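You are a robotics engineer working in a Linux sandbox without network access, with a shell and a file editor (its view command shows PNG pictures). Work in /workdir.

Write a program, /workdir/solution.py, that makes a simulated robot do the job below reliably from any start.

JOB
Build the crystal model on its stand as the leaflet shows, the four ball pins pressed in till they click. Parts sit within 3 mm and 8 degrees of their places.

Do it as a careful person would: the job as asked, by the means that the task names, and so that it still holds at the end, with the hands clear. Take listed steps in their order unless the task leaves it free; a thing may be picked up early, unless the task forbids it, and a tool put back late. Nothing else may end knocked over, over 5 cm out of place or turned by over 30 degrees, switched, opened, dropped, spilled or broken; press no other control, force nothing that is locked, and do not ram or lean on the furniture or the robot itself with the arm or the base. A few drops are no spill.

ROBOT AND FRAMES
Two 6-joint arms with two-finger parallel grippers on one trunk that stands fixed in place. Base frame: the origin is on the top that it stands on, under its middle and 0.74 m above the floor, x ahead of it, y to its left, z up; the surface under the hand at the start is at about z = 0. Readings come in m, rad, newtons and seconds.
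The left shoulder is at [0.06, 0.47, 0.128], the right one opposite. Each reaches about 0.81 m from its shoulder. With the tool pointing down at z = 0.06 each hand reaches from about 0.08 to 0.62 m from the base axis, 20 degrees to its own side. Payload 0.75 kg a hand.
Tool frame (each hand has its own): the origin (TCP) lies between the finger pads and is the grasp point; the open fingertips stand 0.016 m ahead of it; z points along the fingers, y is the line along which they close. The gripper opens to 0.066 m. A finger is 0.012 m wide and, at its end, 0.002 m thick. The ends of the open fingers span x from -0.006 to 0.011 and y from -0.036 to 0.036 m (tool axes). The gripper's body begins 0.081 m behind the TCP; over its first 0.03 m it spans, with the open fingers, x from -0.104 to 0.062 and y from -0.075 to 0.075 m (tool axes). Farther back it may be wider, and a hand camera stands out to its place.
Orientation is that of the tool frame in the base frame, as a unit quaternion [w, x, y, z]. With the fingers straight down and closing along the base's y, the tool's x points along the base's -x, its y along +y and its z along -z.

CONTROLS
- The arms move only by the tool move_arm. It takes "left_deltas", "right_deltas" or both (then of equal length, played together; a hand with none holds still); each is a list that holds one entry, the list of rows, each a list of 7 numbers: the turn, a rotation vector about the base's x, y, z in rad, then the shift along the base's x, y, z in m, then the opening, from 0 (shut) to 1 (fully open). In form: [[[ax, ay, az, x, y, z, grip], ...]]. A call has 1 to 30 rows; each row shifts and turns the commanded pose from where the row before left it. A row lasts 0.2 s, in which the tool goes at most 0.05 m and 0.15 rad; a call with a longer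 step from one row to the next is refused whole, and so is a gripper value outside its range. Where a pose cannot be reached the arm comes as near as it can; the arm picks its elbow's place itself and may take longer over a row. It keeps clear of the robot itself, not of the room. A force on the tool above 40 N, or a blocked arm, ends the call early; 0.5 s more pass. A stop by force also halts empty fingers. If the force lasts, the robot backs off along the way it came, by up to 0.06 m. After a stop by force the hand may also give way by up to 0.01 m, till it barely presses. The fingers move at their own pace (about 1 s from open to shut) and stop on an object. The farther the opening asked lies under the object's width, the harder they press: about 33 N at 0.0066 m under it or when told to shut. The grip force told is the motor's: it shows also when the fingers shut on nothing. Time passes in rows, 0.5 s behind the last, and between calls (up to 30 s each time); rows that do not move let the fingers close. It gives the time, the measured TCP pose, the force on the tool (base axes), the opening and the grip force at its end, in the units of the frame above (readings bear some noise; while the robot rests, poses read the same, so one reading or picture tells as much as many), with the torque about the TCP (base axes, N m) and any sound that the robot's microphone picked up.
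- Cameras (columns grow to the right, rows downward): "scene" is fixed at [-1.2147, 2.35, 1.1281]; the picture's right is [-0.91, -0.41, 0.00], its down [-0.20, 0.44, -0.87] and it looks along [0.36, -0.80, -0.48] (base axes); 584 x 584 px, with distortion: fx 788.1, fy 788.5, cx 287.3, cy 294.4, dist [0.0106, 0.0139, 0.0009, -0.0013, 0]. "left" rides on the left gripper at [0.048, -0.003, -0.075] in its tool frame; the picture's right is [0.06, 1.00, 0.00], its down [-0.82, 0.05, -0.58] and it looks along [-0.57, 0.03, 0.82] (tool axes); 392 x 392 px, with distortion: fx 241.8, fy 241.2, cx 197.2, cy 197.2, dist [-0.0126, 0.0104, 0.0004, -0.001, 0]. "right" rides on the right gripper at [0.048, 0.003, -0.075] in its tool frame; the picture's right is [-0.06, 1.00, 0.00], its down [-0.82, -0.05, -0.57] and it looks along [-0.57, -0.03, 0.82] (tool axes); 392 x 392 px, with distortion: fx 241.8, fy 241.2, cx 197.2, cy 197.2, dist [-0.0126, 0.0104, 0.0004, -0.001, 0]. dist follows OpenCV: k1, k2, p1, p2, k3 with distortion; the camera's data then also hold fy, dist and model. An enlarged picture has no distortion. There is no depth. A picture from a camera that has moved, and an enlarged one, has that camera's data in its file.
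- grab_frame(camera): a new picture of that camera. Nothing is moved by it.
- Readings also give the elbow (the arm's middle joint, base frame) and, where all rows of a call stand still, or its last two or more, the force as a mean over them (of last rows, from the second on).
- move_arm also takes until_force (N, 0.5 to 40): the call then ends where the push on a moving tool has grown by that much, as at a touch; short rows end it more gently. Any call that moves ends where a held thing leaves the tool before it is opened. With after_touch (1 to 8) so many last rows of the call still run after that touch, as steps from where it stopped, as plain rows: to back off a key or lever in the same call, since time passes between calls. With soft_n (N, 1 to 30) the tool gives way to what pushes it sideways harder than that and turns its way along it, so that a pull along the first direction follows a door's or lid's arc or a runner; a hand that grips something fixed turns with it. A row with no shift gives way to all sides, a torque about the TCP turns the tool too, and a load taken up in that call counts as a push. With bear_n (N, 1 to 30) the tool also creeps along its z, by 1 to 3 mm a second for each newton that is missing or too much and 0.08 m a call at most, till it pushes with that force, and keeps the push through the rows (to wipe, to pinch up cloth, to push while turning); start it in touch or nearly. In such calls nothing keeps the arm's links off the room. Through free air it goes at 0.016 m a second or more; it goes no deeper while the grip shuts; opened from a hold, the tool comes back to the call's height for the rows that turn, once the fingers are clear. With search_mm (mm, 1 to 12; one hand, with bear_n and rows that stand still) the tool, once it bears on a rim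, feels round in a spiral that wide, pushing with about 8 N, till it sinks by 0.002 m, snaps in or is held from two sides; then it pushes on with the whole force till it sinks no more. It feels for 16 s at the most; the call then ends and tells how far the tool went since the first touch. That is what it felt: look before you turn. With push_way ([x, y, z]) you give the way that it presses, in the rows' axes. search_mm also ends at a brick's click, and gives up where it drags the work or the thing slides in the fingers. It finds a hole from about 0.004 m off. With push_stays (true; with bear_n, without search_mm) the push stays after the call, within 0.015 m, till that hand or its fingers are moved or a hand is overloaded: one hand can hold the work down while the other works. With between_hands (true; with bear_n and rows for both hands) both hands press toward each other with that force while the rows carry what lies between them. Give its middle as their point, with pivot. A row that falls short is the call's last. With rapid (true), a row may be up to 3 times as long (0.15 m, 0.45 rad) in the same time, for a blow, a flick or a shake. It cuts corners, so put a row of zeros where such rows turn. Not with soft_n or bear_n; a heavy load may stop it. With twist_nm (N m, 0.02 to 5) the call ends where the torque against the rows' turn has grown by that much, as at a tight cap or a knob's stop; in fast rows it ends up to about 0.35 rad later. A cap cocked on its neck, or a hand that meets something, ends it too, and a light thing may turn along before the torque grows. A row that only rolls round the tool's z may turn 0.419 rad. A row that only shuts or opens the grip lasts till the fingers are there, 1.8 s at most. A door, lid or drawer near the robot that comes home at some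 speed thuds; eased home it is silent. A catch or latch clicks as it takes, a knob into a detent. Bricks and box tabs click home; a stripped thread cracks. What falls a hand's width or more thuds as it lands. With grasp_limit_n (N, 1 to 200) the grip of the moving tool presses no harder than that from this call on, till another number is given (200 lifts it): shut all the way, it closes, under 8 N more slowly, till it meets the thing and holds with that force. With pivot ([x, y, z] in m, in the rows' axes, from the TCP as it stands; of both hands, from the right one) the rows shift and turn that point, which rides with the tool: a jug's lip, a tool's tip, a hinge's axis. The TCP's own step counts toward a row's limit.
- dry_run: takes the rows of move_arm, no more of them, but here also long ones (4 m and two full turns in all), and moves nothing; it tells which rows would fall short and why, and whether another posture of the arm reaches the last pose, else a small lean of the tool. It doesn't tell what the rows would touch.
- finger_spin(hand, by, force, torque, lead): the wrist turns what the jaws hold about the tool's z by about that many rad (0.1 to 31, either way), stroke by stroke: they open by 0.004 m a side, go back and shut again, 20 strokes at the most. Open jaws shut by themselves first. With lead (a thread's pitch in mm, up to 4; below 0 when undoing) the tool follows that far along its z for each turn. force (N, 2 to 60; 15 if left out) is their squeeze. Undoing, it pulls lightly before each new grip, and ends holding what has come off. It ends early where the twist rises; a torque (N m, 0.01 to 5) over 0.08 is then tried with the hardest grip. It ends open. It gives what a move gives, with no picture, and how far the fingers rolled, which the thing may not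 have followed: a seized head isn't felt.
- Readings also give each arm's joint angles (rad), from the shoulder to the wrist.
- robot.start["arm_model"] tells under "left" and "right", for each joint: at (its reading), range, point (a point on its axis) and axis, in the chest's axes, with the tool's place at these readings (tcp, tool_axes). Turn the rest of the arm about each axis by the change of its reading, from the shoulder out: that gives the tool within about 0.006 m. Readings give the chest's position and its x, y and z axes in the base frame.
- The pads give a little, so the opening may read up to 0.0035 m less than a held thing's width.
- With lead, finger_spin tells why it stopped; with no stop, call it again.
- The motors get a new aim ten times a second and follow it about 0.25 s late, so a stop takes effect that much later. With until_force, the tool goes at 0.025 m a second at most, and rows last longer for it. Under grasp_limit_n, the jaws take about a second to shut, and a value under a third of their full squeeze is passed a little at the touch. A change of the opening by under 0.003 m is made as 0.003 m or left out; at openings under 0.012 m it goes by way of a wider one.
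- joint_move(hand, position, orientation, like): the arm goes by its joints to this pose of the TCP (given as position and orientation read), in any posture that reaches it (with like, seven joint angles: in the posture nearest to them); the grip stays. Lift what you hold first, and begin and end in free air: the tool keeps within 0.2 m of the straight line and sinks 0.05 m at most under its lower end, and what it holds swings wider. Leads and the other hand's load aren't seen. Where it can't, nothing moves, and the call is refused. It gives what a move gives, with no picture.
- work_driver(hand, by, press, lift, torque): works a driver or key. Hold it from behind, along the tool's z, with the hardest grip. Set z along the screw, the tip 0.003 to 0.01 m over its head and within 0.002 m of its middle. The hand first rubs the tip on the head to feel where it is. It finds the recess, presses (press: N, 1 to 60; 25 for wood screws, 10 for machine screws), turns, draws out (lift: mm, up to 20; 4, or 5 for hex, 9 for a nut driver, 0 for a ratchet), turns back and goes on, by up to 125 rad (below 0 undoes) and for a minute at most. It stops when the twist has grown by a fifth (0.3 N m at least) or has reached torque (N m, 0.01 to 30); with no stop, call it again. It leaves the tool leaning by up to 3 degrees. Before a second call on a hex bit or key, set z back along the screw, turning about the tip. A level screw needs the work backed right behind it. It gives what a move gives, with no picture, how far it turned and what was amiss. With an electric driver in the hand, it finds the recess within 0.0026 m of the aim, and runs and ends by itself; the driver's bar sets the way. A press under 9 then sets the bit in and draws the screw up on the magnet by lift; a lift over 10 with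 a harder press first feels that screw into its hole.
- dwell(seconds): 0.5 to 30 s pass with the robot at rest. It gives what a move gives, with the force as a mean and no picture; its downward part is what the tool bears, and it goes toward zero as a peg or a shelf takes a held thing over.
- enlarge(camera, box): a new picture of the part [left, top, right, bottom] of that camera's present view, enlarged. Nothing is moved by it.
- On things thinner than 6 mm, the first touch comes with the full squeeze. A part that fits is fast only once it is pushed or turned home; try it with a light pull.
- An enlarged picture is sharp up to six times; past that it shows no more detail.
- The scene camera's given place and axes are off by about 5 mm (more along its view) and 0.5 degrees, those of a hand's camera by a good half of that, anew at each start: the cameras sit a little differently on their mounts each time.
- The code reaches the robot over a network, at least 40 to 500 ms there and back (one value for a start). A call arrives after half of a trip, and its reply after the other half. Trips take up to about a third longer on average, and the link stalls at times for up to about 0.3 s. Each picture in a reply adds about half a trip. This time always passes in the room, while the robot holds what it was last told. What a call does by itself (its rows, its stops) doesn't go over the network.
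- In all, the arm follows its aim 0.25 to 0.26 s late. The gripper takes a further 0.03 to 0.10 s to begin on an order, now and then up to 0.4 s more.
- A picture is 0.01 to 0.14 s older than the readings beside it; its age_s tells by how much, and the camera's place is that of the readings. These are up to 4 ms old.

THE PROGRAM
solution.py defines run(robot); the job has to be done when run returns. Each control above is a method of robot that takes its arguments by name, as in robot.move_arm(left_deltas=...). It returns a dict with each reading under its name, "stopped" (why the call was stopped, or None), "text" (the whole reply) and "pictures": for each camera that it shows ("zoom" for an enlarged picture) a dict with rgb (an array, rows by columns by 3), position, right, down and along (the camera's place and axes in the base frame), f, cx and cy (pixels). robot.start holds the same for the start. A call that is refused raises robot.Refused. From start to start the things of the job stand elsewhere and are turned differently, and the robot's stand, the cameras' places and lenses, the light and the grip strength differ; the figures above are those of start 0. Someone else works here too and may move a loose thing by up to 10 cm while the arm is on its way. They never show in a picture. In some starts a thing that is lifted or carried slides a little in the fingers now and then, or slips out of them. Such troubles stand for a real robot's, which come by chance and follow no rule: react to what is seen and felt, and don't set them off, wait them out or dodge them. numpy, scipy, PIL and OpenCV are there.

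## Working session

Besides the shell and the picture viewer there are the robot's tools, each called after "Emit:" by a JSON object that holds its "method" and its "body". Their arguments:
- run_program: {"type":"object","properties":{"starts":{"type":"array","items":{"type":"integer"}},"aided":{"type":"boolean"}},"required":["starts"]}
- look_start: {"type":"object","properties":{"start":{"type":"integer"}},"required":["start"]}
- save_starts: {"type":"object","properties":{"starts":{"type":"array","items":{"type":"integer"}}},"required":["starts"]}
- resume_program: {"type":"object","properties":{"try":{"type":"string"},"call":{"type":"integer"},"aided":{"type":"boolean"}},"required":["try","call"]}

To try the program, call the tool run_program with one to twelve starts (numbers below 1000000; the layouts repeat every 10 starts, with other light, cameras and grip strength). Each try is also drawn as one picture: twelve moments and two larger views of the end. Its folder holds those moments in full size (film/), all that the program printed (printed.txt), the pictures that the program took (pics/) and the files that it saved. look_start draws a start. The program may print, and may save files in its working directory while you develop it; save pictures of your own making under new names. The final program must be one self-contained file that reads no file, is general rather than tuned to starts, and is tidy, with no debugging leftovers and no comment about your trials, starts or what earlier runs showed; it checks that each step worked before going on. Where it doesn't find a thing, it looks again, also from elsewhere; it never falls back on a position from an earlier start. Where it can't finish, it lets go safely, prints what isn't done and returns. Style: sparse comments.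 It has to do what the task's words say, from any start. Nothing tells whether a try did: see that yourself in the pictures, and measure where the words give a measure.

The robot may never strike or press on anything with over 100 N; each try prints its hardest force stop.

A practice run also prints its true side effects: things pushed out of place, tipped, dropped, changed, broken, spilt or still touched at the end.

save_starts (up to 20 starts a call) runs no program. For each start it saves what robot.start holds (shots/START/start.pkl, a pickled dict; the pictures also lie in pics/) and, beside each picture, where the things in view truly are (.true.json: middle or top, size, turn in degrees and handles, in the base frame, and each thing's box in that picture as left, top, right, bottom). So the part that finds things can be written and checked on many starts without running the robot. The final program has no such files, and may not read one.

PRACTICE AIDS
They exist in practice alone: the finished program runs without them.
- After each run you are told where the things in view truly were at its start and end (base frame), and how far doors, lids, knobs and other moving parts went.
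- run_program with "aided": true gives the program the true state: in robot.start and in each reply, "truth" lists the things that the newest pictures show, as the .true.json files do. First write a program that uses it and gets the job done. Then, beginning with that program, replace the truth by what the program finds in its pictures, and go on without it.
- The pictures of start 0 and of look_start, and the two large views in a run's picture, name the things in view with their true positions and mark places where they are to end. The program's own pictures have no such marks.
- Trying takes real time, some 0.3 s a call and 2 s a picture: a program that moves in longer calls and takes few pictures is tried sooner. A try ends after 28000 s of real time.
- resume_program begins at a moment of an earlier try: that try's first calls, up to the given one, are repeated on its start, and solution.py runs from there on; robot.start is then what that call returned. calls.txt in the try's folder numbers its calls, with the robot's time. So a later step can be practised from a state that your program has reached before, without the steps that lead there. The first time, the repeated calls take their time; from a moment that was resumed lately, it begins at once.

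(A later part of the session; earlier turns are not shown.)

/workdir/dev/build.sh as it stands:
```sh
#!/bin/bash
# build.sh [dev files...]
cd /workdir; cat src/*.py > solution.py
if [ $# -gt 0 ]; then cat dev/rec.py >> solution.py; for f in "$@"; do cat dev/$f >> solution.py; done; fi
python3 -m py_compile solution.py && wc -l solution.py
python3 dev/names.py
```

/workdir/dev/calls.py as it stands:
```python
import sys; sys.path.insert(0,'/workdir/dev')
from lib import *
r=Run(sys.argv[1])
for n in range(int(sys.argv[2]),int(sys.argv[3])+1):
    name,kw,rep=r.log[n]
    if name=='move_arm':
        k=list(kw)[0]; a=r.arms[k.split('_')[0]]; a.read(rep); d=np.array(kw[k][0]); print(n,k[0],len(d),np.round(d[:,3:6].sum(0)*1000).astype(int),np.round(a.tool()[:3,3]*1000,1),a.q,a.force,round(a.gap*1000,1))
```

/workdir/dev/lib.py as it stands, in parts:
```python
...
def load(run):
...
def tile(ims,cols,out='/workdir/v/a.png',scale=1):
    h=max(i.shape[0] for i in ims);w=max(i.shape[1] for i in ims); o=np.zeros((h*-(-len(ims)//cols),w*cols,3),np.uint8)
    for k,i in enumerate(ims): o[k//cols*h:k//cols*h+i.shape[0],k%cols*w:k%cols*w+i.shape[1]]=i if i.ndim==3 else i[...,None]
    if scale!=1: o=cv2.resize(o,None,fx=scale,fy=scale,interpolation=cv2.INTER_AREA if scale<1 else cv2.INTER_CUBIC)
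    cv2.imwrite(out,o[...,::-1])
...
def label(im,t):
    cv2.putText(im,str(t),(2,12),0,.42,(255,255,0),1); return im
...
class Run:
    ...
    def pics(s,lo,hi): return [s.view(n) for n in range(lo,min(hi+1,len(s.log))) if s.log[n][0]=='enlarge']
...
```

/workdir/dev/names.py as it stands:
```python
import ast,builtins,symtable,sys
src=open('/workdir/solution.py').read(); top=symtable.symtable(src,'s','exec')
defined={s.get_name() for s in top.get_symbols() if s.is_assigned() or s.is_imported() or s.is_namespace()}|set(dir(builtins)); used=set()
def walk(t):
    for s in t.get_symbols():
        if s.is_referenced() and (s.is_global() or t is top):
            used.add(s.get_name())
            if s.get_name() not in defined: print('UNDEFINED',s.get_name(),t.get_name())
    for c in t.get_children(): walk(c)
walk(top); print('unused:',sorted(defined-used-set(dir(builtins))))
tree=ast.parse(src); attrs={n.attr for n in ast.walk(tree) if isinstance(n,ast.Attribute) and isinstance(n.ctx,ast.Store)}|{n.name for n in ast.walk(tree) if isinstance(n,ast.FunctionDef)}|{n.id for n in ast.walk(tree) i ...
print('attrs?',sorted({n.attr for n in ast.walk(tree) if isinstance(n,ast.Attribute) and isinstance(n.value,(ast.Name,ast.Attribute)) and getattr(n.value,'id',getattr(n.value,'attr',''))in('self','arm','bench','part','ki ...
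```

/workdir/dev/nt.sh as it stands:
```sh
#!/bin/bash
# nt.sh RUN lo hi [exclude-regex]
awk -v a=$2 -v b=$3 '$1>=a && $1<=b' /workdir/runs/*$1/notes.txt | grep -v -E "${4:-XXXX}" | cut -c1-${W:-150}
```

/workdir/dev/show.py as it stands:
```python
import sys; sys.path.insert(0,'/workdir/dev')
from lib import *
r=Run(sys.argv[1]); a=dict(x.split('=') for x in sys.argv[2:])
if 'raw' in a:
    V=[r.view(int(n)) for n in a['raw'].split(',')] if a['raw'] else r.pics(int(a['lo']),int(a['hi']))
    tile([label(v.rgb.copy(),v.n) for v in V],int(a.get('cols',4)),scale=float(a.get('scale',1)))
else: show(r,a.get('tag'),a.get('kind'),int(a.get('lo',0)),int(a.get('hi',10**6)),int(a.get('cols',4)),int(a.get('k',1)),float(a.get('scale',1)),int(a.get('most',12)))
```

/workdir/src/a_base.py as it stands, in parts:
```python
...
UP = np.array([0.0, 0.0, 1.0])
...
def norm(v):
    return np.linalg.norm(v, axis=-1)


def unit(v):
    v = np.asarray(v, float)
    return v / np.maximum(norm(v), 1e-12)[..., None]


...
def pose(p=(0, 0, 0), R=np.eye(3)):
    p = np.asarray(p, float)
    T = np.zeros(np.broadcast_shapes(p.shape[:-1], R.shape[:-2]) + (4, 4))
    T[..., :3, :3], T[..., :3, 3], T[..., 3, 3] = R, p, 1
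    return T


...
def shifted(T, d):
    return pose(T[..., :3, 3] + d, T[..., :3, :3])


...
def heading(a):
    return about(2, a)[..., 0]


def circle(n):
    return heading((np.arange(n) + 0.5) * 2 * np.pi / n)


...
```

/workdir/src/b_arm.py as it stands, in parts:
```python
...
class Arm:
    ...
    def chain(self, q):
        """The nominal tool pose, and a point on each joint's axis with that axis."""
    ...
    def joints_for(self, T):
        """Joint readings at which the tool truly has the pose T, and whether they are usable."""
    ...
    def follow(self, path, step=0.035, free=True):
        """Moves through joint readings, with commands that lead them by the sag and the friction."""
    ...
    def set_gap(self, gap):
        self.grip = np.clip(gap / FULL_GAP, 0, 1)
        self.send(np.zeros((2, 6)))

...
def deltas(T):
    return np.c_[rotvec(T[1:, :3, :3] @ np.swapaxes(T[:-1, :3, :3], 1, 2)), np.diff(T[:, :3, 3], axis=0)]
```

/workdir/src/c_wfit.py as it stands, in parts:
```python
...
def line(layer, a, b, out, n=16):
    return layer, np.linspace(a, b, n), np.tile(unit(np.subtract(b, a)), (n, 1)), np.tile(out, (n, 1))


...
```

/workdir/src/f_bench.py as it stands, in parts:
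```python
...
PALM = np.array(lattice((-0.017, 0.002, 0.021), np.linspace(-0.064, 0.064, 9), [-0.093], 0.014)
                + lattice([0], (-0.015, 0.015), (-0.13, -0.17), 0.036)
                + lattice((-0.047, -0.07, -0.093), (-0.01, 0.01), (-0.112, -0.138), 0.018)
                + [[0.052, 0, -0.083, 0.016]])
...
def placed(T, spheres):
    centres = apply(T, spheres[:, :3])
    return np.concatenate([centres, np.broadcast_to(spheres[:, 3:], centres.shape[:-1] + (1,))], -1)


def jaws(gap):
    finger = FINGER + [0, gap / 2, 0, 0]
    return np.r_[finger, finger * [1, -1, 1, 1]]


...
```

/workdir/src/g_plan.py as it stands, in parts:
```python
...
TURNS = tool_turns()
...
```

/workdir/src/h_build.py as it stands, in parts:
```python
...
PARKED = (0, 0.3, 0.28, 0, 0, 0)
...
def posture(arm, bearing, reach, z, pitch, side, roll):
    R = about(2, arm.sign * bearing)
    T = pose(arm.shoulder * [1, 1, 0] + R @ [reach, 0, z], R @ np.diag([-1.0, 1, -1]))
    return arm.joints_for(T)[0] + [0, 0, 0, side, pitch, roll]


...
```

```bash
cd /workdir && W=170 dev/nt.sh 015_start66 371 393 "red ball"; W=170 dev/nt.sh 015_start66 472 488 "red ball"; python3 dev/show.py 015_start66 lo=373 hi=391 most=8 scale=0.7; cat src/e_find.py
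```

```text
371 ==== ball pin 3
375 inspect ball pin [ 43.18 -106.91 15.45] [-0.67 -0.73 0.16] 0.81
375 shaft [-0.65 -0.75 0.14] 0.392
375 plan right 2.97 1.61 lean 28.6 [-0.78 -0.17 -0.6 ] [3. 0. 7.] 0.048 [ 0.21 -0.12 0.09] 0
378 last look 1 [ 0. 0. 0. -1.23 1.08 -0.86]
381 gripped 27 [ 0.19 4.22 -4.26 -0.48 0.73 -0.22] [ 1.5 -8. 1.7]
382 ==== ball pin 3
383 held axis 0.92 0.465
383 hold True [-5.57 32.97 -2.29 -0.36 0.21 0.47]
385 stand 0.938 97 {'brass': 39, 'wood': 35, 'light': 17} [-0.32 -0.23 0.42 -0.2 -0.43 0.09]
386 held axis 0.92 0.535
386 hold True [-1.88 -5.79 4.42 0.49 0.38 -0.19]
387 held axis 0.92 0.547
387 hold True [-0.09 -2. 0.75 0.04 -0.02 -0.03]
389 held axis 0.96 0.445
389 hold True [-0.89 6.85 -0.92 -0.61 -0.09 0.22]
391 put down [ 0.04 -0.1 0.01] [ 3.7 -5.82 2.12 -0.16 0.28 0.15] [-2.7 2.2 6. ]
393 ==== ball pin 3
472 inspect ball pin [ 38.37 -102.44 15.3 ] [-0.67 -0.73 0.16] 0.974
472 shaft [-0.7 -0.7 0.14] 0.392
472 plan right 3.46 2.05 lean 28.4 [-0.81 -0. -0.59] [3. 0. 9.] 0.048 [ 0.22 -0.05 0.09] 0
475 last look 1 [ 0. -0. -0. -1.05 0.51 -0.57]
478 gripped 27.8 [ 0.76 0.57 5.15 0.07 1.29 -0.16] [ 2.3 -6. 1.2]
479 ==== ball pin 3
480 held axis 0.963 0.49
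480 hold True [-4.57 26.06 6.33 -0.15 0.08 0.59]
482 stand 0.949 99 {'brass': 38, 'wood': 38, 'light': 18} [ 0.4 -1.16 0.58 0.19 -0.09 0.36]
483 held axis 0.926 0.55
483 hold True [ 1.36 -9.39 -1.86 -0.07 0.23 -0.32]
484 held axis 0.926 0.537
484 hold True [-0.52 1.29 0.73 0.03 -0.03 -0.05]
486 held axis 1 0.477
486 hold True [-2.4 8.79 3.35 -0.27 0.1 0.47]
488 put down [ 0.04 -0.1 0.01] [ 0.55 1.14 -3.43 0.38 0.94 -0.45] [-2.1 2.8 6. ]


# ---------------------------------------------------------------- finding things

def fit_stand(view, T, solids=None, spread=(0.02, 0.02, 0.03, 0.006, 0.006, 0.006)):
    coarse = Fit(deck_outline, T, [view], spread, 1.3 * spread[3], solids)
    return Fit(stand_outline, T, [view], spread, 0.0007, solids, start=coarse.T)


def search_stand(views, near, reach, yaw=0.0):
    image, X = top_view(views, "wood", DECK, near - reach, near + reach, 0.003)
    return best_patch(image.clip(-0.1, 0.4), X, *rectangle(0.075, 0.075), yaw + np.radians(np.arange(-45, 45, 3)))


def search_tray(views):
    side = -views[0].arm.sign
    image, X = top_view(views, "warm", TRAY_TOP, (0.05, side * 0.33 - 0.33), (0.65, side * 0.33 + 0.33), 0.004)
    T = best_patch(image.clip(0, 0.7), X, *rectangle(0.135, 0.125, 0.02), np.radians(np.arange(-30, 31, 1.5)))
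    return flat(*planar(Fit(tray_outline, T, views, [0.01, 0.01, 0.02, 0.005, 0.005, 0.005], 0.008).T))


def search_leaflet(views):
    def weight(x, y):
        outside = np.maximum(-x, np.abs(y) - 0.206)
        return -np.sign(outside) * (outside < 0.02) * (x < 0.03)

    image, X = top_view(views, "grey", 0.005, (0.35, -0.45), (0.7, 0.45), 0.004)
    T = best_patch(image.clip(-0.17), X, weight, 0.23, np.radians(np.arange(-21, 22, 1.5)))
    return Fit(leaflet_outline, T, views, [0.001, 0.02, 0.03, 0.01, 0.02, 0.001], 0.02)


def locate_balls(views, colour):
    """The centres on which two or more pictures agree."""
    sightings = [(view.eye, view.T[:3, :3] @ axis, RADIUS[colour] / np.sin(half))
                 for view in views for axis, half in view.balls(colour)]
    if not sightings:
        return []
    eyes, rays, far = map(np.array, zip(*sightings))
    along = rays[:, :, None] * rays[:, None]
    weights = ((np.eye(3) - along) / 0.006 ** 2 + along / 0.05 ** 2) / far[:, None, None] ** 2
    guesses, left, centres = eyes + far[:, None] * rays, np.ones(len(far), bool), []
    pulls = (weights @ guesses[..., None])

    def misses(X):
        d = X[..., None, :] - guesses
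        return np.einsum("...ni,nij,...nj->...n", d, weights, d)

    for i in np.argsort(far):
        if left[i]:
            agree = (misses(np.linalg.solve(weights + weights[i], pulls + pulls[i])[..., 0]) < 9) & left
            agree = agree[np.argmax(agree.sum(1) * agree[:, i])]
            if agree[i] and agree.sum() > 1:
                centres.append((np.linalg.solve(weights[agree].sum(0), pulls[agree].sum(0))[:, 0], agree.sum()))
                left &= ~agree
    return centres


def streaks(views, layer, X, radius, solids):
    """How well each row of points stands out from both its sides, as a thin rod there would."""
    total, count = np.zeros(len(X)), np.zeros(len(X))
    for view in views:
        across = (radius + 0.003) * unit(np.cross(X[:, -1] - X[:, 0], X[:, 0] - view.eye))[:, None]
        uv = view.project(np.array([X, X - across, X + across]))
        seen = view.sees(uv).all(0) & ~hidden(view.eye, X.reshape(-1, 3), solids).reshape(X.shape[:2])
        middle, one, other = sample(view.layer(layer), uv)
        if layer == "any":
            contrast = np.sqrt(np.sum((middle - one) * (middle - other), -1).clip(0)) - 0.3 * norm(one - other)
        else:
            contrast = middle - np.maximum(one, other)
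        total += np.sum(np.clip(contrast / 0.2, 0, 1) * seen, 1)
        count += seen.sum(1)
    return total / (count + 0.2 * count.max() + 1)


def mark_scores(views, kind, centre, axes, solids=NOTHING):
    """How clearly the bore of a bead, or the shaft and collar of a pin, would show along each axis."""
    points, tangents, outs = (np.concatenate([line[i] for line in kind.marks()]) for i in (1, 2, 3))
    total, count = np.zeros(len(axes)), np.zeros(len(axes))
    for view in views:
        eye = view.eye - centre
        upward = axes * np.sign(axes @ eye)[:, None] if kind.flips else axes
        R = np.swapaxes(toward(eye, upward), 1, 2)
        X = centre + points @ R
        uv, along, outward = (view.project(X + 1e-4 * d) for d in (0, tangents @ R, outs @ R))
        normal = unit(along - uv)[..., ::-1] * [1, -1]
        normal *= np.sign(np.sum(normal * (outward - uv), -1))[..., None]
        blur = round(0.5 + 0.00015 * view.f / norm(eye), 1)
        (x, y), edges = np.moveaxis(normal, -1, 0), sample(view.edges(blur), uv)
        match = edges[..., 0] * (x * x - y * y) + edges[..., 1] * 2 * x * y
        if kind.flips:
            inside, outside = sample(view.layer("dark", 1.0), np.array([uv + k * blur * normal for k in (-1.5, 1.5)]))
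            match = 0.7 * match + 0.3 * (inside - outside) / (np.abs(inside - outside) + 0.1)
            weight = np.clip(2.5 * upward @ unit(eye) - 0.8, 0, 1)[:, None]
        else:
            weight = ~hidden(view.eye, X.reshape(-1, 3), np.r_[solids, [[*centre, 1.1 * kind.ball]]]).reshape(match.shape)
        weight = weight * view.sees(uv + 3 * normal) * view.sees(uv - 3 * normal)
        total += np.mean(weight * match, 1)
        count += weight.mean(1)
    return total / (count + 0.25) if kind.flips else 0.08 + (total - 0.08 * count) / len(views)


def axis_of(views, kind, centre, guess, cone, solids=NOTHING):
    """The likeliest axis within a cone, and its score."""
    spacing = 0.0008 / kind.foot
    for cone, spacing in ((cone, spacing), (2 * spacing, spacing / 5)):
        axes = globe(int(4 * np.pi / spacing ** 2), (1 - np.cos(cone)) / 2) @ swing(UP, guess).T
        scores = mark_scores(views, kind, centre, axes, solids)
        guess = axes[scores.argmax()]
    return guess, scores.max()


def shaft_of(views, centre, solids):
    """The axis of a pin that rests with its ball at the centre, and its score."""
    views, axes = facing(views, centre), globe(6000)
    axes = axes[np.abs(centre[2] - PIN.foot * axes[:, 2] - 0.037) < 0.038]
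    X = centre - axes[:, None] * np.linspace(0.02, PIN.foot - 0.004, 10)[:, None]
    scores, tries = streaks(views, "any", X, PIN.stem, np.r_[solids, [[*centre, PIN.ball + 0.002]]]), []
    for _ in range(3):
        guess = axes[scores.argmax()]
        tries.append(axis_of(views, PIN, centre, guess, 0.12, solids))
        scores[angle(axes, guess) < 0.17] = -1
    return max(tries, key=lambda entry: entry[1])


def fit_part(views, kind, T, turn, shift, solids=NOTHING):
    """Fits a part that may have turned and shifted about so far from the pose T."""
    if kind.layer not in RADIUS:
        return Fit(kind.outline, T, views, [min(turn, 0.08)] * 3 + [shift] * 3, 1.5 * shift, solids)
    return Fit(lambda eye: kind.outline(eye)[:1], T, views, [1e-4] * 3 + [shift] * 3, 1.5 * shift, solids)


def credit(fit, views, kind):
    """A fit's support, lessened where a black, grey or white part would look coloured, as shadows do."""
    X = apply(fit.T, kind.spheres()[:, :3])
    tints = [-tint for view in views for tint in sample(view.layer("grey"), view.project(X))[view.sees(view.project(X))]]
    return fit.support - 2.5 * max(np.median(tints) - 0.1, 0) if tints and kind.layer not in RADIUS else fit.support


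def aimed(T, axis):
    return pose(T[:3, 3], swing(T[:3, 2], axis) @ T[:3, :3])


def fit_held(view, kind, T, grip, cone):
    """The pose of a part that may have slid or turned about the grip, and whether it shows clearly."""
    if kind.layer not in RADIUS:
        turns = cone * np.array([0, -0.25, 0.25, -0.5, 0.5, -0.8, 0.8])
        moved = [fit_part([view], kind, grip @ pose(R=about(1, turn)) @ inv(grip) @ T, 0.06, 0.003).T for turn in turns]
        fits = [fit_part([view], kind, guess, 0.015, 0.001) for guess in [T, *moved]]
        fit = max(fits, key=lambda fit: fit.support - min(1.5 * norm(offset(fit.T, T)[:3]), 0.12))
        note("held fit", fit.support, fit.points, np.array([f.support for f in fits]))  #D
        end_on = kind is not FRAME and angle(view.eye - T[:3, 3], T[:3, 2]) < 0.25
        return (fit.T, True) if fit.support > 0.55 and not end_on else (T, False)
    fit = fit_part([view], kind, T, 0, 0.008 * cone)
    if fit.support < 0.45:
        return T, False
    axis, score = axis_of([view], kind, fit.T[:3, 3], T[:3, 2], cone)
    note("held axis", fit.support, score)  #D
    return (aimed(fit.T, axis), True) if score > (0.33 if kind.flips else 0.38) else (fit.T, False)


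def facing(views, X, n=6):
    """The nearest pictures that show a point."""
    showing = [view for view in views if view.sees(view.project(X + 0.012 * globe(12))).any()]
    return sorted(showing, key=lambda view: norm(view.eye - X) / view.f)[:n]


def sleeve_guesses(views, kind, low, high):
    """Poses of spindles or tubes, standing or lying, wherever their colour shows in a top view."""
    peaks = []
    for z in (0.04, 0.015):
        image, X = top_view(views, kind.layer, z, low, high)
        image = np.nan_to_num(image, nan=np.nanmax(image)).astype(np.float32)
        raised = cv2.morphologyEx(image, cv2.MORPH_TOPHAT, cv2.getStructuringElement(cv2.MORPH_ELLIPSE, (19, 19)))
        raised = cv2.GaussianBlur(cv2.erode(raised, np.ones((3, 3))), (0, 0), 2)
        tops = (raised == cv2.dilate(raised, np.ones((15, 15)))) & (raised > 0.06)
        peaks += list(X[tops][np.argsort(-raised[tops])[:25]])
    return peaks


def sleeve_at(views, kind, X, solids):
    lying, shifts = circle(60), np.r_[CENTRE, 0.003 * circle(6)]
    poses = [pointing(X * [1, 1, 0] + shifts + (level + kind.foot) * UP, UP) for level in (0, TRAY_TOP, DECK)]
    poses += [pointing(X * [1, 1, 0] + along * lying + (level + max(kind.ball, kind.stem)) * UP,
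                       unit(lying + 13 * kind.ball * UP))
              for level in (0, TRAY_TOP, DECK) for along in (0, 0.008, 0.016, 0.024)]
    poses, views = np.concatenate(poses), facing(views, X)
    spine = np.linspace(-0.95, 0.95, 12) * kind.foot
    scores = streaks(views, kind.layer, apply(poses, spine[np.abs(spine) > kind.ball, None] * UP), kind.stem, solids)
    return poses[scores.argmax()]


def frame_guesses(views, low, high):
    def weight(x, y):
        off = np.abs(np.maximum(np.abs(x), np.abs(y)) - 0.05)
        return (off < 0.003) * 1.0 - (np.abs(off - 0.009) < 0.003)

    for z in (0.021, 0.013, 0.004):
        image, X = top_view(views, "white", z + 0.003, low, high)
        yield shifted(best_patch(image, X, weight, 0.09, np.radians(np.arange(0, 90, 3))), z * UP)
```

View /workdir/v/a.png

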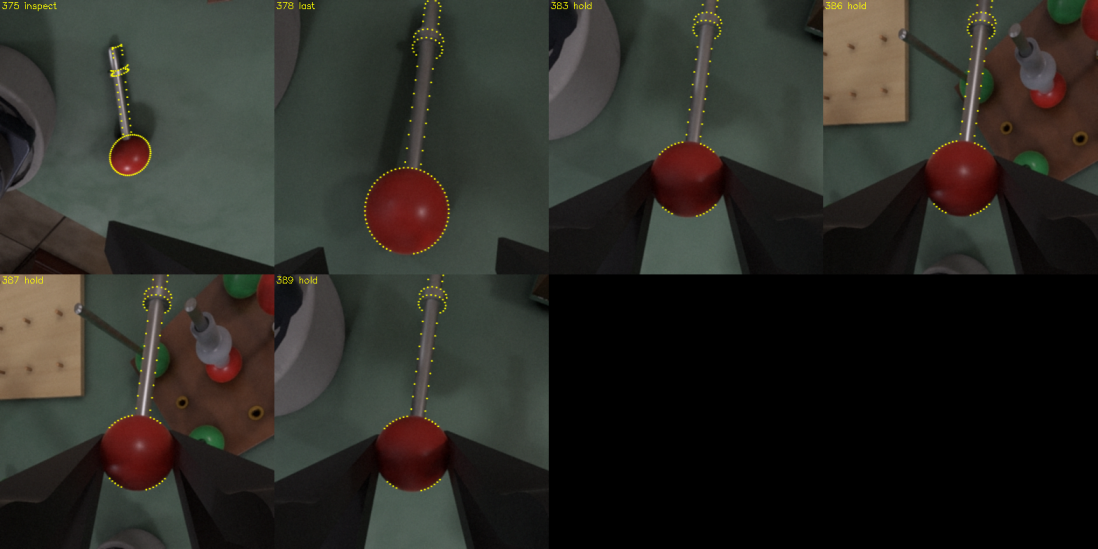

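```bash
cd /workdir && cat > dev/x_dry2.py <<'E'
def main(b):
    import re
    out = []
    for arm in b.arms: arm.follow([posture(arm, *PARKED)])
    rng = np.random.default_rng(int(abs(b.robot.start['left_position'][0]) * 1e4))
    for arm in b.arms:
        arm.set_gap(0.048)
        done = 0
        while done < 200:
            bearing, z, R = rng.uniform(-0.9, 1.6), rng.uniform(0.012, 0.08), TURNS[rng.integers(len(TURNS))]
            rs = np.r_[0.3, np.arange(0.28, 0.11, -0.006)]
            T = pose(arm.shoulder * [1, 1, 0] + np.outer(rs, heading(arm.sign * bearing)) + z * UP, R)
            T[0, 2, 3] = 0.2
            q, ok = arm.joints_for(T)
            n = len(ok) if ok.all() else ok.argmin()
            if n < 6: continue
            rows = deltas(np.r_[[arm.chain(arm.command)[0]], T[:n]])
            try: t = b.robot.r.dry_run(**{arm.side + '_deltas': [[[*map(float, row), float(arm.grip)] for row in rows]]})['text']
            except Exception as e: t = 'refused ' + str(e)
            out.append((arm.side, T[:n], q[:n], t)); done += 1
    pickle.dump(out, open('dry.pkl', 'wb'))
E
dev/build.sh x_dry2.py
```

```text
2065 solution.py
unused: ['run']
attrs? ['sum']
```

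Emit:
{"method": "run_program", "body": {"starts": [1,6], "aided": true}}

```text
start 1: the program ran to its end; ended at 177 s after 404 calls; force stops 0; side effects: none; picture: runs/016_start1/film.png
truly, at the start (base frame, m): crystal model stand middle [0.294, -0.039, 0.075], turned -172.0 degrees; green bead middle [0.252, 0.255, 0.025], turned 5.0 degrees; green bead middle [0.321, 0.427, 0.016], turned 127.0 degrees; green bead middle [0.097, 0.351, 0.016], turned -171.0 degrees; green bead middle [0.349, 0.168, 0.025], turned 155.0 degrees; red bead middle [0.097, 0.125, 0.014], turned -130.0 degrees; green bead middle [0.409, 0.21, 0.025], turned 115.0 degrees; green bead middle [0.488, 0.041, 0.017], turned -15.0 degrees; green bead middle [0.24, 0.068, 0.017], turned -9.0 degrees; green bead middle [0.409, 0.117, 0.025], turned 26.0 degrees; red bead middle [0.341, 0.337, 0.023], turned -49.0 degrees; grey spindle bead middle [0.394, 0.36, 0.045], turned 31.0 degrees; black spacer tube middle [0.248, -0.257, 0.039], turned -90.0 degrees; black spacer tube middle [0.308, -0.258, 0.039], turned -90.0 degrees; black spacer tube middle [0.368, -0.258, 0.039], turned -90.0 degrees; black spacer tube middle [0.428, -0.259, 0.039], turned -90.0 degrees
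truly, at the end (base frame, m): crystal model stand middle [0.294, -0.039, 0.075], turned -172.0 degrees; green bead middle [0.252, 0.255, 0.025], turned 5.0 degrees; green bead middle [0.321, 0.427, 0.016], turned 127.0 degrees; green bead middle [0.097, 0.351, 0.016], turned -171.0 degrees; green bead middle [0.349, 0.168, 0.025], turned 155.0 degrees; green bead middle [0.409, 0.21, 0.025], turned 115.0 degrees; green bead middle [0.488, 0.041, 0.017], turned -15.0 degrees; green bead middle [0.24, 0.068, 0.017], turned -9.0 degrees; green bead middle [0.409, 0.117, 0.025], turned 26.0 degrees; red bead middle [0.341, 0.337, 0.023], turned -49.0 degrees; grey spindle bead middle [0.394, 0.36, 0.045], turned 31.0 degrees; black spacer tube middle [0.248, -0.257, 0.039], turned -90.0 degrees; black spacer tube middle [0.308, -0.258, 0.039], turned -90.0 degrees; black spacer tube middle [0.368, -0.258, 0.039], turned -90.0 degrees; black spacer tube middle [0.428, -0.259, 0.039], turned -90.0 degrees; white square frame middle [0.392, -0.394, 0.021], turned -90.0 degrees
fitted 0 cpu 1 wall 158 halts 0

start 6: the program ran to its end; ended at 59 s after 404 calls; force stops 0; side effects: none; picture: runs/016_start6/film.png
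truly, at the start (base frame, m): crystal model stand middle [0.238, -0.094, 0.075], turned 36.0 degrees; green bead middle [0.116, 0.355, 0.016], turned -118.0 degrees; green bead middle [0.077, 0.243, 0.016], turned -131.0 degrees; green bead middle [0.16, 0.17, 0.017], turned 61.0 degrees; green bead middle [0.453, 0.252, 0.025], turned 150.0 degrees; red bead middle [0.239, 0.195, 0.023], turned 114.0 degrees; green bead middle [0.353, 0.123, 0.025], turned -75.0 degrees; green bead middle [0.403, 0.379, 0.016], turned 0.0 degrees; red bead middle [0.413, 0.106, 0.023], turned -139.0 degrees; grey spindle bead middle [0.464, 0.305, 0.045], turned -66.0 degrees; black spacer tube middle [0.255, -0.26, 0.039], turned -90.0 degrees; black spacer tube middle [0.315, -0.26, 0.039], turned -90.0 degrees; black spacer tube middle [0.375, -0.26, 0.039], turned -90.0 degrees; black spacer tube middle [0.435, -0.26, 0.039], turned -90.0 degrees; white square frame middle [0.4, -0.395, 0.021], turned -90.0 degrees; red ball pin middle [0.199, -0.325, 0.01], turned 157.0 degrees
truly, at the end (base frame, m): crystal model stand middle [0.238, -0.094, 0.075], turned 36.0 degrees; green bead middle [0.116, 0.355, 0.016], turned -118.0 degrees; green bead middle [0.077, 0.243, 0.016], turned -131.0 degrees; green bead middle [0.16, 0.17, 0.017], turned 61.0 degrees; green bead middle [0.453, 0.252, 0.025], turned 150.0 degrees; red bead middle [0.239, 0.195, 0.023], turned 114.0 degrees; green bead middle [0.353, 0.123, 0.025], turned -75.0 degrees; green bead middle [0.403, 0.379, 0.016], turned 0.0 degrees; red bead middle [0.413, 0.106, 0.023], turned -139.0 degrees; grey spindle bead middle [0.464, 0.305, 0.045], turned -66.0 degrees; black spacer tube middle [0.255, -0.26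, 0.039], turned -90.0 degrees; black spacer tube middle [0.315, -0.26, 0.039], turned -90.0 degrees; black spacer tube middle [0.375, -0.26, 0.039], turned -90.0 degrees; black spacer tube middle [0.435, -0.26, 0.039], turned -90.0 degrees; white square frame middle [0.4, -0.395, 0.021], turned -90.0 degrees; red ball pin middle [0.199, -0.325, 0.01], turned 157.0 degrees
fitted 0 cpu 1 wall 88 halts 0
```

```bash
cd /workdir && cat > dev/dryfit.py <<'E'
import sys,re,collections; sys.path.insert(0,'/workdir/dev')
from lib import *
r=Run('016_start1'); D=[]
for s in (1,6): D+=pickle.load(open(f'/workdir/runs/016_start{s}/dry.pkl','rb'))
why=collections.Counter(); S=[]
for side,T,q,t in D:
    m=re.search(r'\(row (\d+): ([^;]*); short by ([\d.]+)',t)
    why[m[2] if m else t[:40]]+=1
    k=int(m[1])-1 if m else len(T)
    S.append((r.arms[side],T,q,k,m[2] if m else '',float(m[3]) if m else 0))
if __name__=='__main__':
    print(why)
    import itertools
    im=np.full((700,700,3),255,np.uint8)
    def px(rho,z): return int(rho*2000),int(699-z*2000)
    for arm,T,q,k,w,sh in S:
        for i in range(1,k):
            X=placed(T[i],np.r_[jaws(0.048),PALM]); rho=norm(X[:,:2]-arm.shoulder[:2])
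            for p,x in zip(rho,X): cv2.circle(im,px(p,x[2]),int(x[3]*2000),(200,200,200),-1)
    for arm,T,q,k,w,sh in S:
        if 'body' in w and k>0:
            X=placed(T[k],np.r_[jaws(0.048),PALM]); rho=norm(X[:,:2]-arm.shoulder[:2]); j=np.argmin(rho-X[:,3])
            nj=len(jaws(0.048)); col=(255,0,0) if j<nj else (0,160,0) if j<nj+27 else (0,0,255) if j<nj+31 else (200,0,200) if j<nj+43 else (0,0,0)
            cv2.circle(im,px(rho[j]-X[j,3],X[j,2]),2,col,-1)
    for v in np.arange(0,0.35,0.05): cv2.line(im,px(v,0),px(v,0.005),(0,0,0)); cv2.line(im,px(0,v),px(0.005,v),(0,0,0))
    tile([im],1)
E
python3 dev/dryfit.py
```

```text
Counter({"the arm would meet the robot's body": 678, 'joint 6 at its end (1 is at the shoulder)': 82, 'every row is in reach': 40})
```

View /workdir/v/a.png

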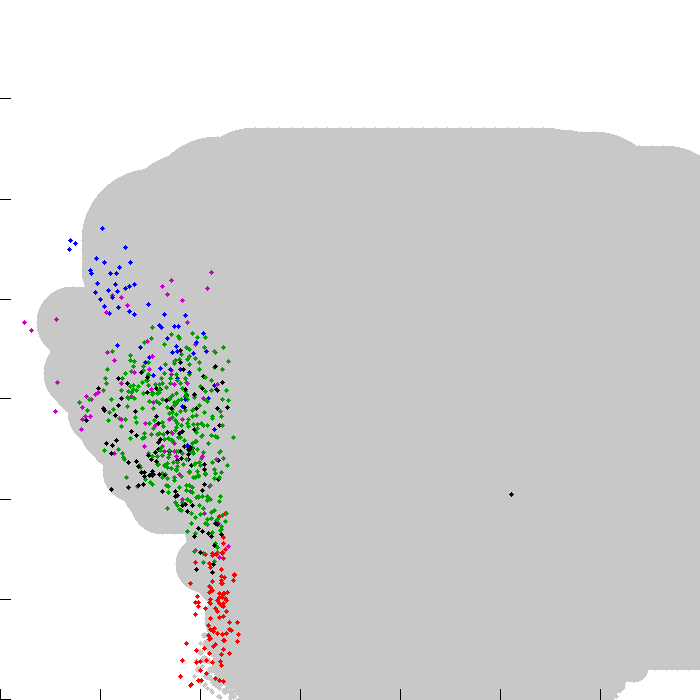

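```bash
cd /workdir && cat > dev/dryfit2.py <<'E'
from dryfit import *
from scipy.optimize import least_squares
Ts=[];sh=[];Q=[];sg=[]
for arm,T,q,k,w,s in S:
    if 'body' in w and k>1 and s<0.012:
        Ts.append(shifted(T[k],-arm.shoulder*[1,1,0])); sh.append(s); Q.append(q[k]); sg.append(arm.sign)
Ts=np.array(Ts);sh=np.array(sh);Q=np.array(Q); print(len(sh),np.percentile(sh,[0,10,50,90,100])*1000)
def dist(p,Ts):
    sp=p[3:].reshape(-1,4); sp=np.r_[sp,sp*[1,-1,1,1]]
    X=placed(Ts,sp); d=np.hypot((norm(X[...,:2])-p[0]).clip(0),X[...,2]-X[...,2].clip(p[1],p[1]+abs(p[2])))-X[...,3]
    return d
rng=np.random.default_rng(0)
for K in (1,2,3):
    best=None
    for it in range(25):
        p=np.r_[0.01,0.03,0.02,np.c_[rng.normal(size=K)*.02,rng.uniform(0,.04,K),rng.uniform(-.2,0,K),rng.uniform(.1,.16,K)].ravel()]
        f=least_squares(lambda p:np.r_[dist(p,Ts).min(1)+sh,0.05*p[0]],p,loss='soft_l1',f_scale=0.002)
        if best is None or f.cost<best.cost: best=f
    e=dist(best.x,Ts).min(1)+sh
    print(K,best.x[:3]*1000,'\n',best.x[3:].reshape(-1,4)*1000,np.percentile(e,[1,5,25,50,75,95,99])*1000,np.bincount(dist(best.x,Ts).argmin(1)%K))
print([ (round(q[k][5],2),round(q[max(k-1,0)][5],2),k) for arm,T,q,k,w,s in S if 'joint 6' in w][:30])
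E
cd dev && python3 dryfit2.py
```

```text
677 [ 3.  4.  6.  8. 10.]
1 [  -50.94 -4166.29  4151.75] 
 [[ -4.91  18.7  -64.37 237.11]] [-20.15 -14.19  -5.9   -0.11   7.27  20.57  38.33] [677]
2 [89.03 57.71 12.2 ] 
 [[  -0.76   24.51  -23.37   50.59]
 [  -7.82   10.64 -107.37   95.55]] [-18.47 -12.41  -4.48   0.04   4.13  10.29  24.19] [400 277]
3 [85.31 58.81  9.28] 
 [[ -87.93    6.01 -107.47   56.74]
 [  -1.46   22.99  -91.33   83.6 ]
 [  -0.69   23.95  -17.95   52.24]] [-16.16 -10.89  -3.96  -0.01   3.92   9.59  11.99] [ 28 281 368]
[(np.float64(-2.53), np.float64(-2.53), 0), (np.float64(-2.92), np.float64(-2.92), 0), (np.float64(-1.95), np.float64(-1.95), 0), (np.float64(2.75), np.float64(-2.89), 1), (np.float64(-1.88), np.float64(-1.88), 0), (np.float64(2.94), np.float64(2.94), 0), (np.float64(-2.29), np.float64(-2.29), 0), (np.float64(-2.58), np.float64(-2.58), 0), (np.float64(-2.37), np.float64(-2.37), 0), (np.float64(2.61), np.float64(2.61), 0), (np.float64(-2.82), np.float64(-2.82), 0), (np.float64(2.86), np.float64(2.86), 0), (np.float64(-2.17), np.float64(-2.17), 0), (np.float64(-2.48), np.float64(-2.48), 0), (np.float64(-2.09), np.float64(2.95), 1), (np.float64(-2.54), np.float64(-2.54), 0), (np.float64(-1.72), np.float64(-1.72), 0), (np.float64(-2.73), np.float64(-2.73), 0), (np.float64(-2.83), np.float64(-2.83), 0), (np.float64(-2.27), np.float64(-2.27), 0), (np.float64(-2.12), np.float64(-2.12), 0), (np.float64(-2.76), np.float64(-2.76), 0), (np.float64(-2.57), np.float64(-2.57), 0), (np.float64(-1.97), np.float64(-1.97), 0), (np.float64(-2.9), np.float64(-2.9), 0), (np.float64(-2.5), np.float64(-2.5), 0), (np.float64(-2.7), np.float64(-2.7), 0), (np.float64(2.82), np.float64(-2.08), 1), (np.float64(-2.94), np.float64(2.83), 1), (np.float64(-2.11), np.float64(-2.11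), 0)]
```

```bash
cd /workdir && cat > dev/dryfit3.py <<'E'
from dryfit import *
from scipy.optimize import least_squares
Ts=[];sh=[];Q=[];sg=[]
for arm,T,q,k,w,s in S:
    if 'body' in w and k>1 and s<0.012:
        Ts.append(shifted(T[k],-arm.shoulder*[1,1,0])); sh.append(s); Q.append(q[k]); sg.append(arm.sign)
Ts=np.array(Ts);sh=np.array(sh);Q=np.array(Q);sg=np.array(sg)
def dist(p,Ts):
    sp=p[3:].reshape(-1,4); sp=np.r_[sp,sp*[1,-1,1,1]]
    X=placed(Ts,sp); d=np.hypot((norm(X[...,:2])-p[0]).clip(0),X[...,2]-X[...,2].clip(p[1],p[1]+abs(p[2])))-X[...,3]
    return d
p=np.r_[85.31,58.81,9.28,-87.93,6.01,-107.47,56.74,-1.46,22.99,-91.33,83.6,-0.69,23.95,-17.95,52.24]/1000
e=dist(p,Ts).min(1)+sh; which=dist(p,Ts).argmin(1)%3
bear=np.arctan2(Ts[:,1,3],Ts[:,0,3])
rad=unit(Ts[:,:3,3]*[1,1,0]); loc=np.einsum('nij,ni->nj',Ts[:,:3,:3],-rad); az=np.arctan2(loc[:,1],loc[:,0])
ims=[]
for name,x,lo,hi in (('bearing',bear*sg,-1,1.7),('bearing abs',bear,-1.7,1.7),('az in tool',az,-3.2,3.2),('z',Ts[:,2,3],0,.09),('locz',loc[:,2],-1,1),('r',norm(Ts[:,:2,3]),.1,.28)):
    im=np.zeros((300,400,3),np.uint8)
    for a,b,c in zip(x,e,which): cv2.circle(im,(int((a-lo)/(hi-lo)*400),int(150-b*7000)),2,[(255,0,0),(0,255,0),(80,80,255)][c],-1)
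    ims.append(label(im,name))
tile(ims,3)
E
cd dev && python3 dryfit3.py
```

```text
(no output)
```

View /workdir/v/a.png

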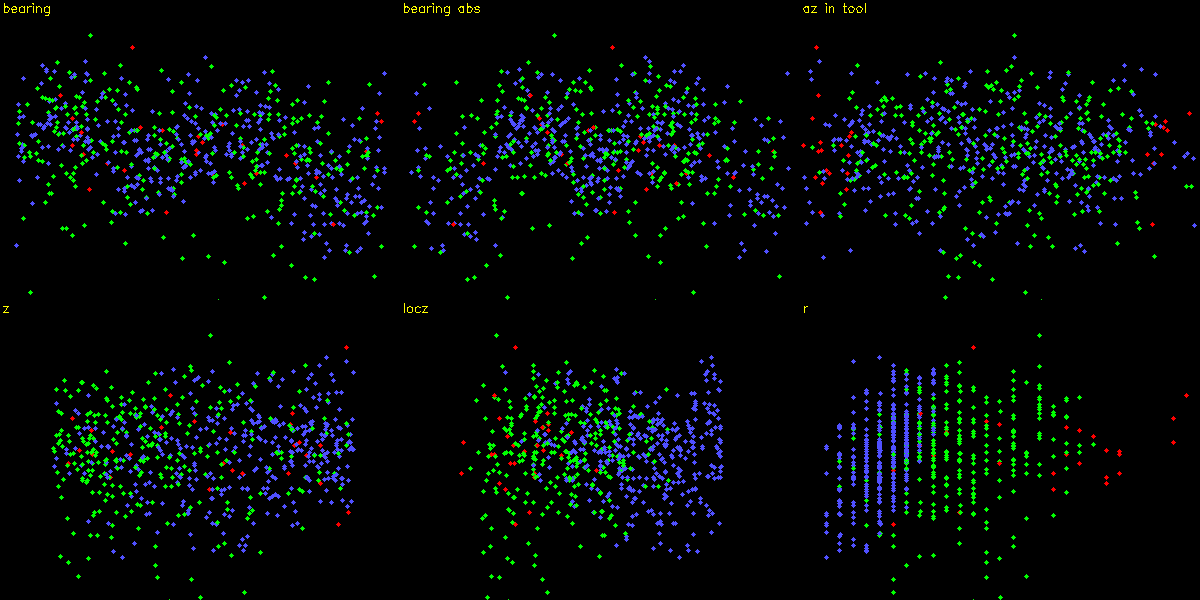

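```bash
cd /workdir && cat > dev/dryfit2.py <<'E'
from dryfit import *
from scipy.optimize import least_squares
Ts=[];sh=[];Q=[];sg=[]
for arm,T,q,k,w,s in S:
    if 'body' in w and k>1 and s<0.012:
        Ts.append(shifted(T[k],-arm.shoulder*[1,1,0])); sh.append(s); Q.append(q[k]); sg.append(arm.sign)
Ts=np.array(Ts);sh=np.array(sh);Q=np.array(Q); sg=np.array(sg)
Tb=shifted(Ts,sh[:,None]*unit(Ts[:,:3,3]*[1,1,0]))
def dist(p,Ts):
    sp=p[4:].reshape(-1,4); sp=np.r_[sp,sp*[1,-1,1,1]]
    X=placed(Ts,sp); d=norm((np.abs(X[...,:3]-[p[3],0,0])-p[:3]).clip(0))-X[...,3]
    return d
if __name__=='__main__':
  rng=np.random.default_rng(0)
  for K in (3,4,5,7):
    best=None
    for it in range(14):
        p=np.r_[0.04,0.04,0.06,0,np.c_[rng.normal(size=K)*.03,rng.uniform(0,.04,K),rng.uniform(-.16,0,K),rng.uniform(.06,.09,K)].ravel()]
        p[4:8]=-0.088,0.006,-0.107,0.09; p[8:12]=0,0.024,-0.018,0.09
        f=least_squares(lambda p:dist(p,Tb).min(1),p,loss='soft_l1',f_scale=0.002,max_nfev=60)
        if best is None or f.cost<best.cost: best=f
    e=dist(best.x,Tb).min(1)
    print(K,best.x[:4]*1000,'\n',best.x[4:].reshape(-1,4)*1000,np.percentile(e,[1,5,25,50,75,95,99])*1000,np.bincount(dist(best.x,Ts).argmin(1)%K))
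E
cd dev && python3 dryfit2.py
```

```text
3 [ 188.24   23.99   54.01 -153.24] 
 [[-116.29   23.19 -117.26   74.57]
 [   0.91   27.83  -15.79   96.6 ]
 [  -1.93   25.87  -97.56  129.13]] [-16.21  -9.41  -3.39  -0.08   3.55   9.89  16.71] [ 22 388 267]
4 [ 53140.8      25.37     54.91 -53104.78] 
 [[-115.2    22.77 -117.95   74.14]
 [  -0.65   29.66  -44.06  104.82]
 [   1.59   23.92    4.64   85.8 ]
 [  -0.95   23.41 -107.75  130.6 ]] [-15.7   -9.19  -2.96  -0.01   2.89   9.06  15.32] [ 21 289 187 180]
5 [122.36  25.22  54.8  -86.53] 
 [[-115.02   22.5  -118.14   74.59]
 [  -0.7    29.62  -44.03  105.07]
 [  -0.84   23.49 -107.89  130.8 ]
 [   5.18   42.75  -42.8    55.28]
 [   1.59   23.94    4.61   86.02]] [-15.6   -9.16  -2.95   0.     2.9    9.01  15.29] [ 21 289 180   0 187]
7 [ 314.63   26.53   57.58 -277.33] 
 [[-112.44   20.39 -120.21   74.73]
 [  -0.21   26.18   -8.78   90.44]
 [  -9.     11.75  -23.14   63.7 ]
 [  83.12  -15.52  -86.08   54.21]
 [  20.64   45.47  -44.93   81.51]
 [ -37.79   23.26  -86.67   62.02]
 [  -7.11   40.05  -92.67  111.8 ]] [-15.9   -8.06  -2.69  -0.04   2.74   9.32  14.17] [ 24 310   0  40 143   0 160]
```

```bash
cd /workdir/dev && cat > dryfit3.py <<'E'
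from dryfit2 import *
grp=np.array([i//200 for i,(arm,T,q,k,w,s) in enumerate(S) if 'body' in w and k>1 and s<0.012])
p=np.r_[36,25.4,55,0,-115.2,22.77,-117.95,74.14,-0.65,29.66,-44.06,104.82,1.59,23.92,4.64,85.8,-0.95,23.41,-107.75,130.6]/1000
e=dist(p,Tb).min(1); which=dist(p,Tb).argmin(1)%4
for g in range(4): print(g,np.percentile(e[grp==g],[5,25,50,75,95])*1000)
print(Run('016_start6').arms['left'].shoulder,r.arms['left'].shoulder)
bear=np.arctan2(Ts[:,1,3],Ts[:,0,3])
rad=unit(Ts[:,:3,3]*[1,1,0]); loc=np.einsum('nij,ni->nj',Ts[:,:3,:3],-rad); az=np.arctan2(loc[:,1],loc[:,0])
ims=[]
for name,x,lo,hi in (('bearing',bear*sg,-1,1.7),('short',sh+np.random.rand(len(sh))*.0008,0,.012),('az in tool',az,-3.2,3.2),('z',Ts[:,2,3],0,.09),('locz',loc[:,2],-1,1),('r',norm(Tb[:,:2,3]),.1,.28)):
    im=np.zeros((300,400,3),np.uint8)
    for a,b,c in zip(x,e,grp): cv2.circle(im,(int((a-lo)/(hi-lo)*400),int(150-b*7000)),2,[(255,0,0),(0,255,0),(80,80,255),(255,255,0)][c],-1)
    ims.append(label(im,name))
tile(ims,3)
print(D[3][3]);print(D[8][3])
E
python3 dryfit3.py
```

```text
0 [-8.41 -2.62  0.14  2.61  7.89]
1 [-9.15 -2.89  0.25  3.25 10.5 ]
2 [-11.4   -3.77  -0.58   2.56   9.71]
3 [-7.43 -2.68  0.13  2.74  8.78]
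[0.06 0.47 0.13] [0.06 0.47 0.13]
left hand would fall short: row 16, 17, 18, 19, 20, 21, 22, 23, 24, 25, 26, 27, 28, 29, 30 (row 16: the arm would meet the robot's body; short by 0.004 m and 0.0 rad; no clear posture reaches the last pose from here)
left hand would fall short: row 25, 26, 27, 28, 29, 30 (row 25: the arm would meet the robot's body; short by 0.005 m and 0.0 rad; no clear posture reaches the last pose from here)
```

View /workdir/v/a.png

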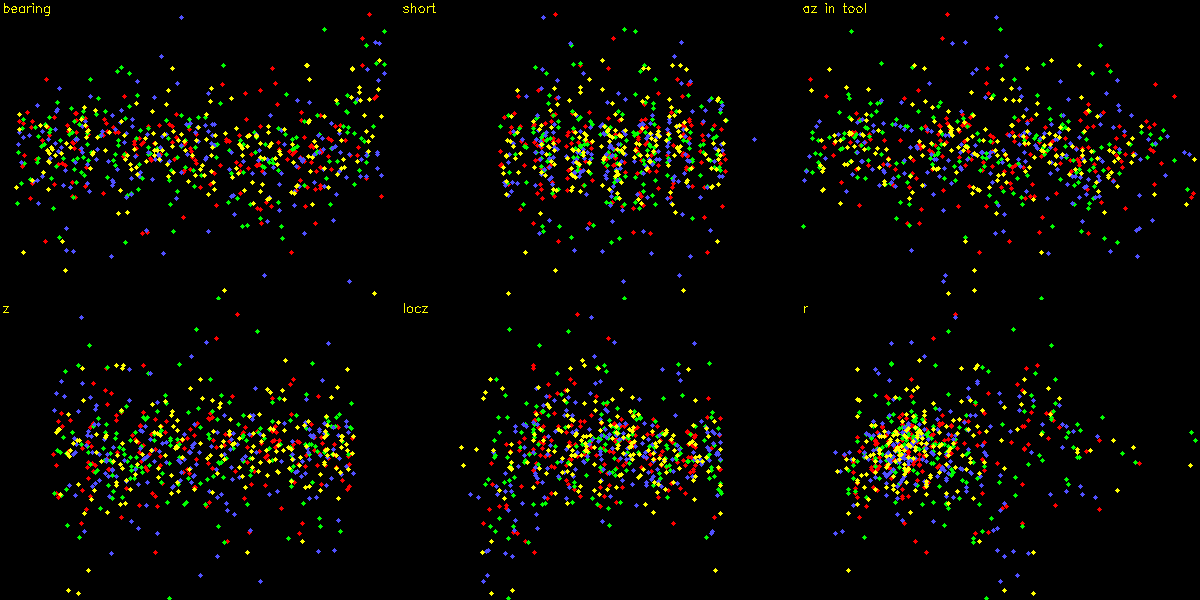

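```bash
cd /workdir && W=170 dev/nt.sh 015_start65 288 312 "red ball"; python3 dev/calls.py 015_start65 295 306; python3 - <<'E'
import sys; sys.path.insert(0,'dev')
from lib import *
r=Run('015_start65')
tile([label(v.rgb.copy(),v.n) for v in r.pics(288,316)][:8],4,scale=0.75)
E
```

```text
289 seated 1 55 [ 0. -0. 0. 0.45 1. 0.02]
289 ==== ball pin 3
293 inspect ball pin [ 226.55 -358.48 24.04] [ 0.06 -0.99 0.13] 0.907
293 shaft [ 0.06 -0.97 0.22] 0.232
293 bore [0.3 0.91 0.3 ] 0.208 0.596
295 inspect ball pin [ 226.73 -358.25 24.88] [ 0.06 -0.99 0.13] 0.813
295 shaft [ 0.06 -0.99 0.14] 0.383
295 plan right 7.73 7.26 lean 28.6 [-0.83 0.19 -0.53] [ 3. -0. 11.5] 0.048 [0.11 0. 0.01] 0
298 last look 0.966 [ 0. 0. -0. 1.08 -0.73 0.09]
304 CALL ['stops so far: 1, the hardest at 61 N', 'stopped in row 1 (right hand): the force on the tool passed its limit at 61 N (the readings are from after the stop); t
304 HALT the right arm's move ended early: stopped in row 1 (right hand): the force on the tool passed its limit at 61 N (the readings are from after the stop); the comma
304 ==== ball pin 3
305 CALL ['stops so far: 1, the hardest at 61 N']
306 CALL ['stops so far: 1, the hardest at 61 N']
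308 CALL ['stops so far: 1, the hardest at 61 N']
310 CALL ['stops so far: 1, the hardest at 61 N']
311 stock {'green bead': 1}
311 ==== ball pin 3
312 CALL ['stops so far: 1, the hardest at 61 N']
296 r 2 [0 0 0] [ 152.2 -436.   204.6] [-0.37 -0.99  2.4   0.36  1.71 -0.89] [ 2.4 -3.9  6.5] 48.1
297 r 27 [  88   55 -136] [ 241.2 -382.8   72.2] [ 0.04 -0.19  2.44  0.47  1.17  1.58] [ 1.8 -0.2  5. ] 48.1
299 r 8 [ -9  12 -28] [ 231.9 -371.3   43.1] [ 0.1  -0.13  2.51  0.51  1.04  1.57] [ 2.5 -0.2  5.4] 48.1
300 r 7 [ -2   5 -10] [ 230.7 -367.6   35.3] [ 0.11 -0.11  2.53  0.53  1.    1.55] [ 2.1 -6.4 15.9] 47.1
301 r 2 [-1  1 -1] [ 230.7 -367.6   35.3] [ 0.11 -0.11  2.53  0.53  1.    1.55] [ 3.  -4.4 14.6] 47.1
302 r 2 [-1  1 -1] [ 230.9 -367.5   35. ] [ 0.11 -0.11  2.53  0.54  0.99  1.55] [-0.4 -8.6 19.3] 46.7
303 r 2 [-1  0 -1] [ 230.8 -367.4   35. ] [ 0.11 -0.11  2.53  0.54  0.99  1.55] [  1.  -10.6  21.7] 46.9
304 r 2 [0 0 0] [ 217.3 -363.3   40. ] [ 0.12 -0.11  2.53  0.54  1.06  1.58] [-17.   -7.2  29.1] 5.5
305 r 2 [0 0 0] [ 219.7 -363.2   41.4] [ 0.12 -0.13  2.53  0.54  1.05  1.57] [ 2.5  1.2 -1.4] 39.0
306 r 15 [ 85 -60 195] [ 304.  -421.8  224.4] [-0.07 -0.45  2.07  0.36  1.4   1.41] [ 1.1  1.3 -4.1] 65.9
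```

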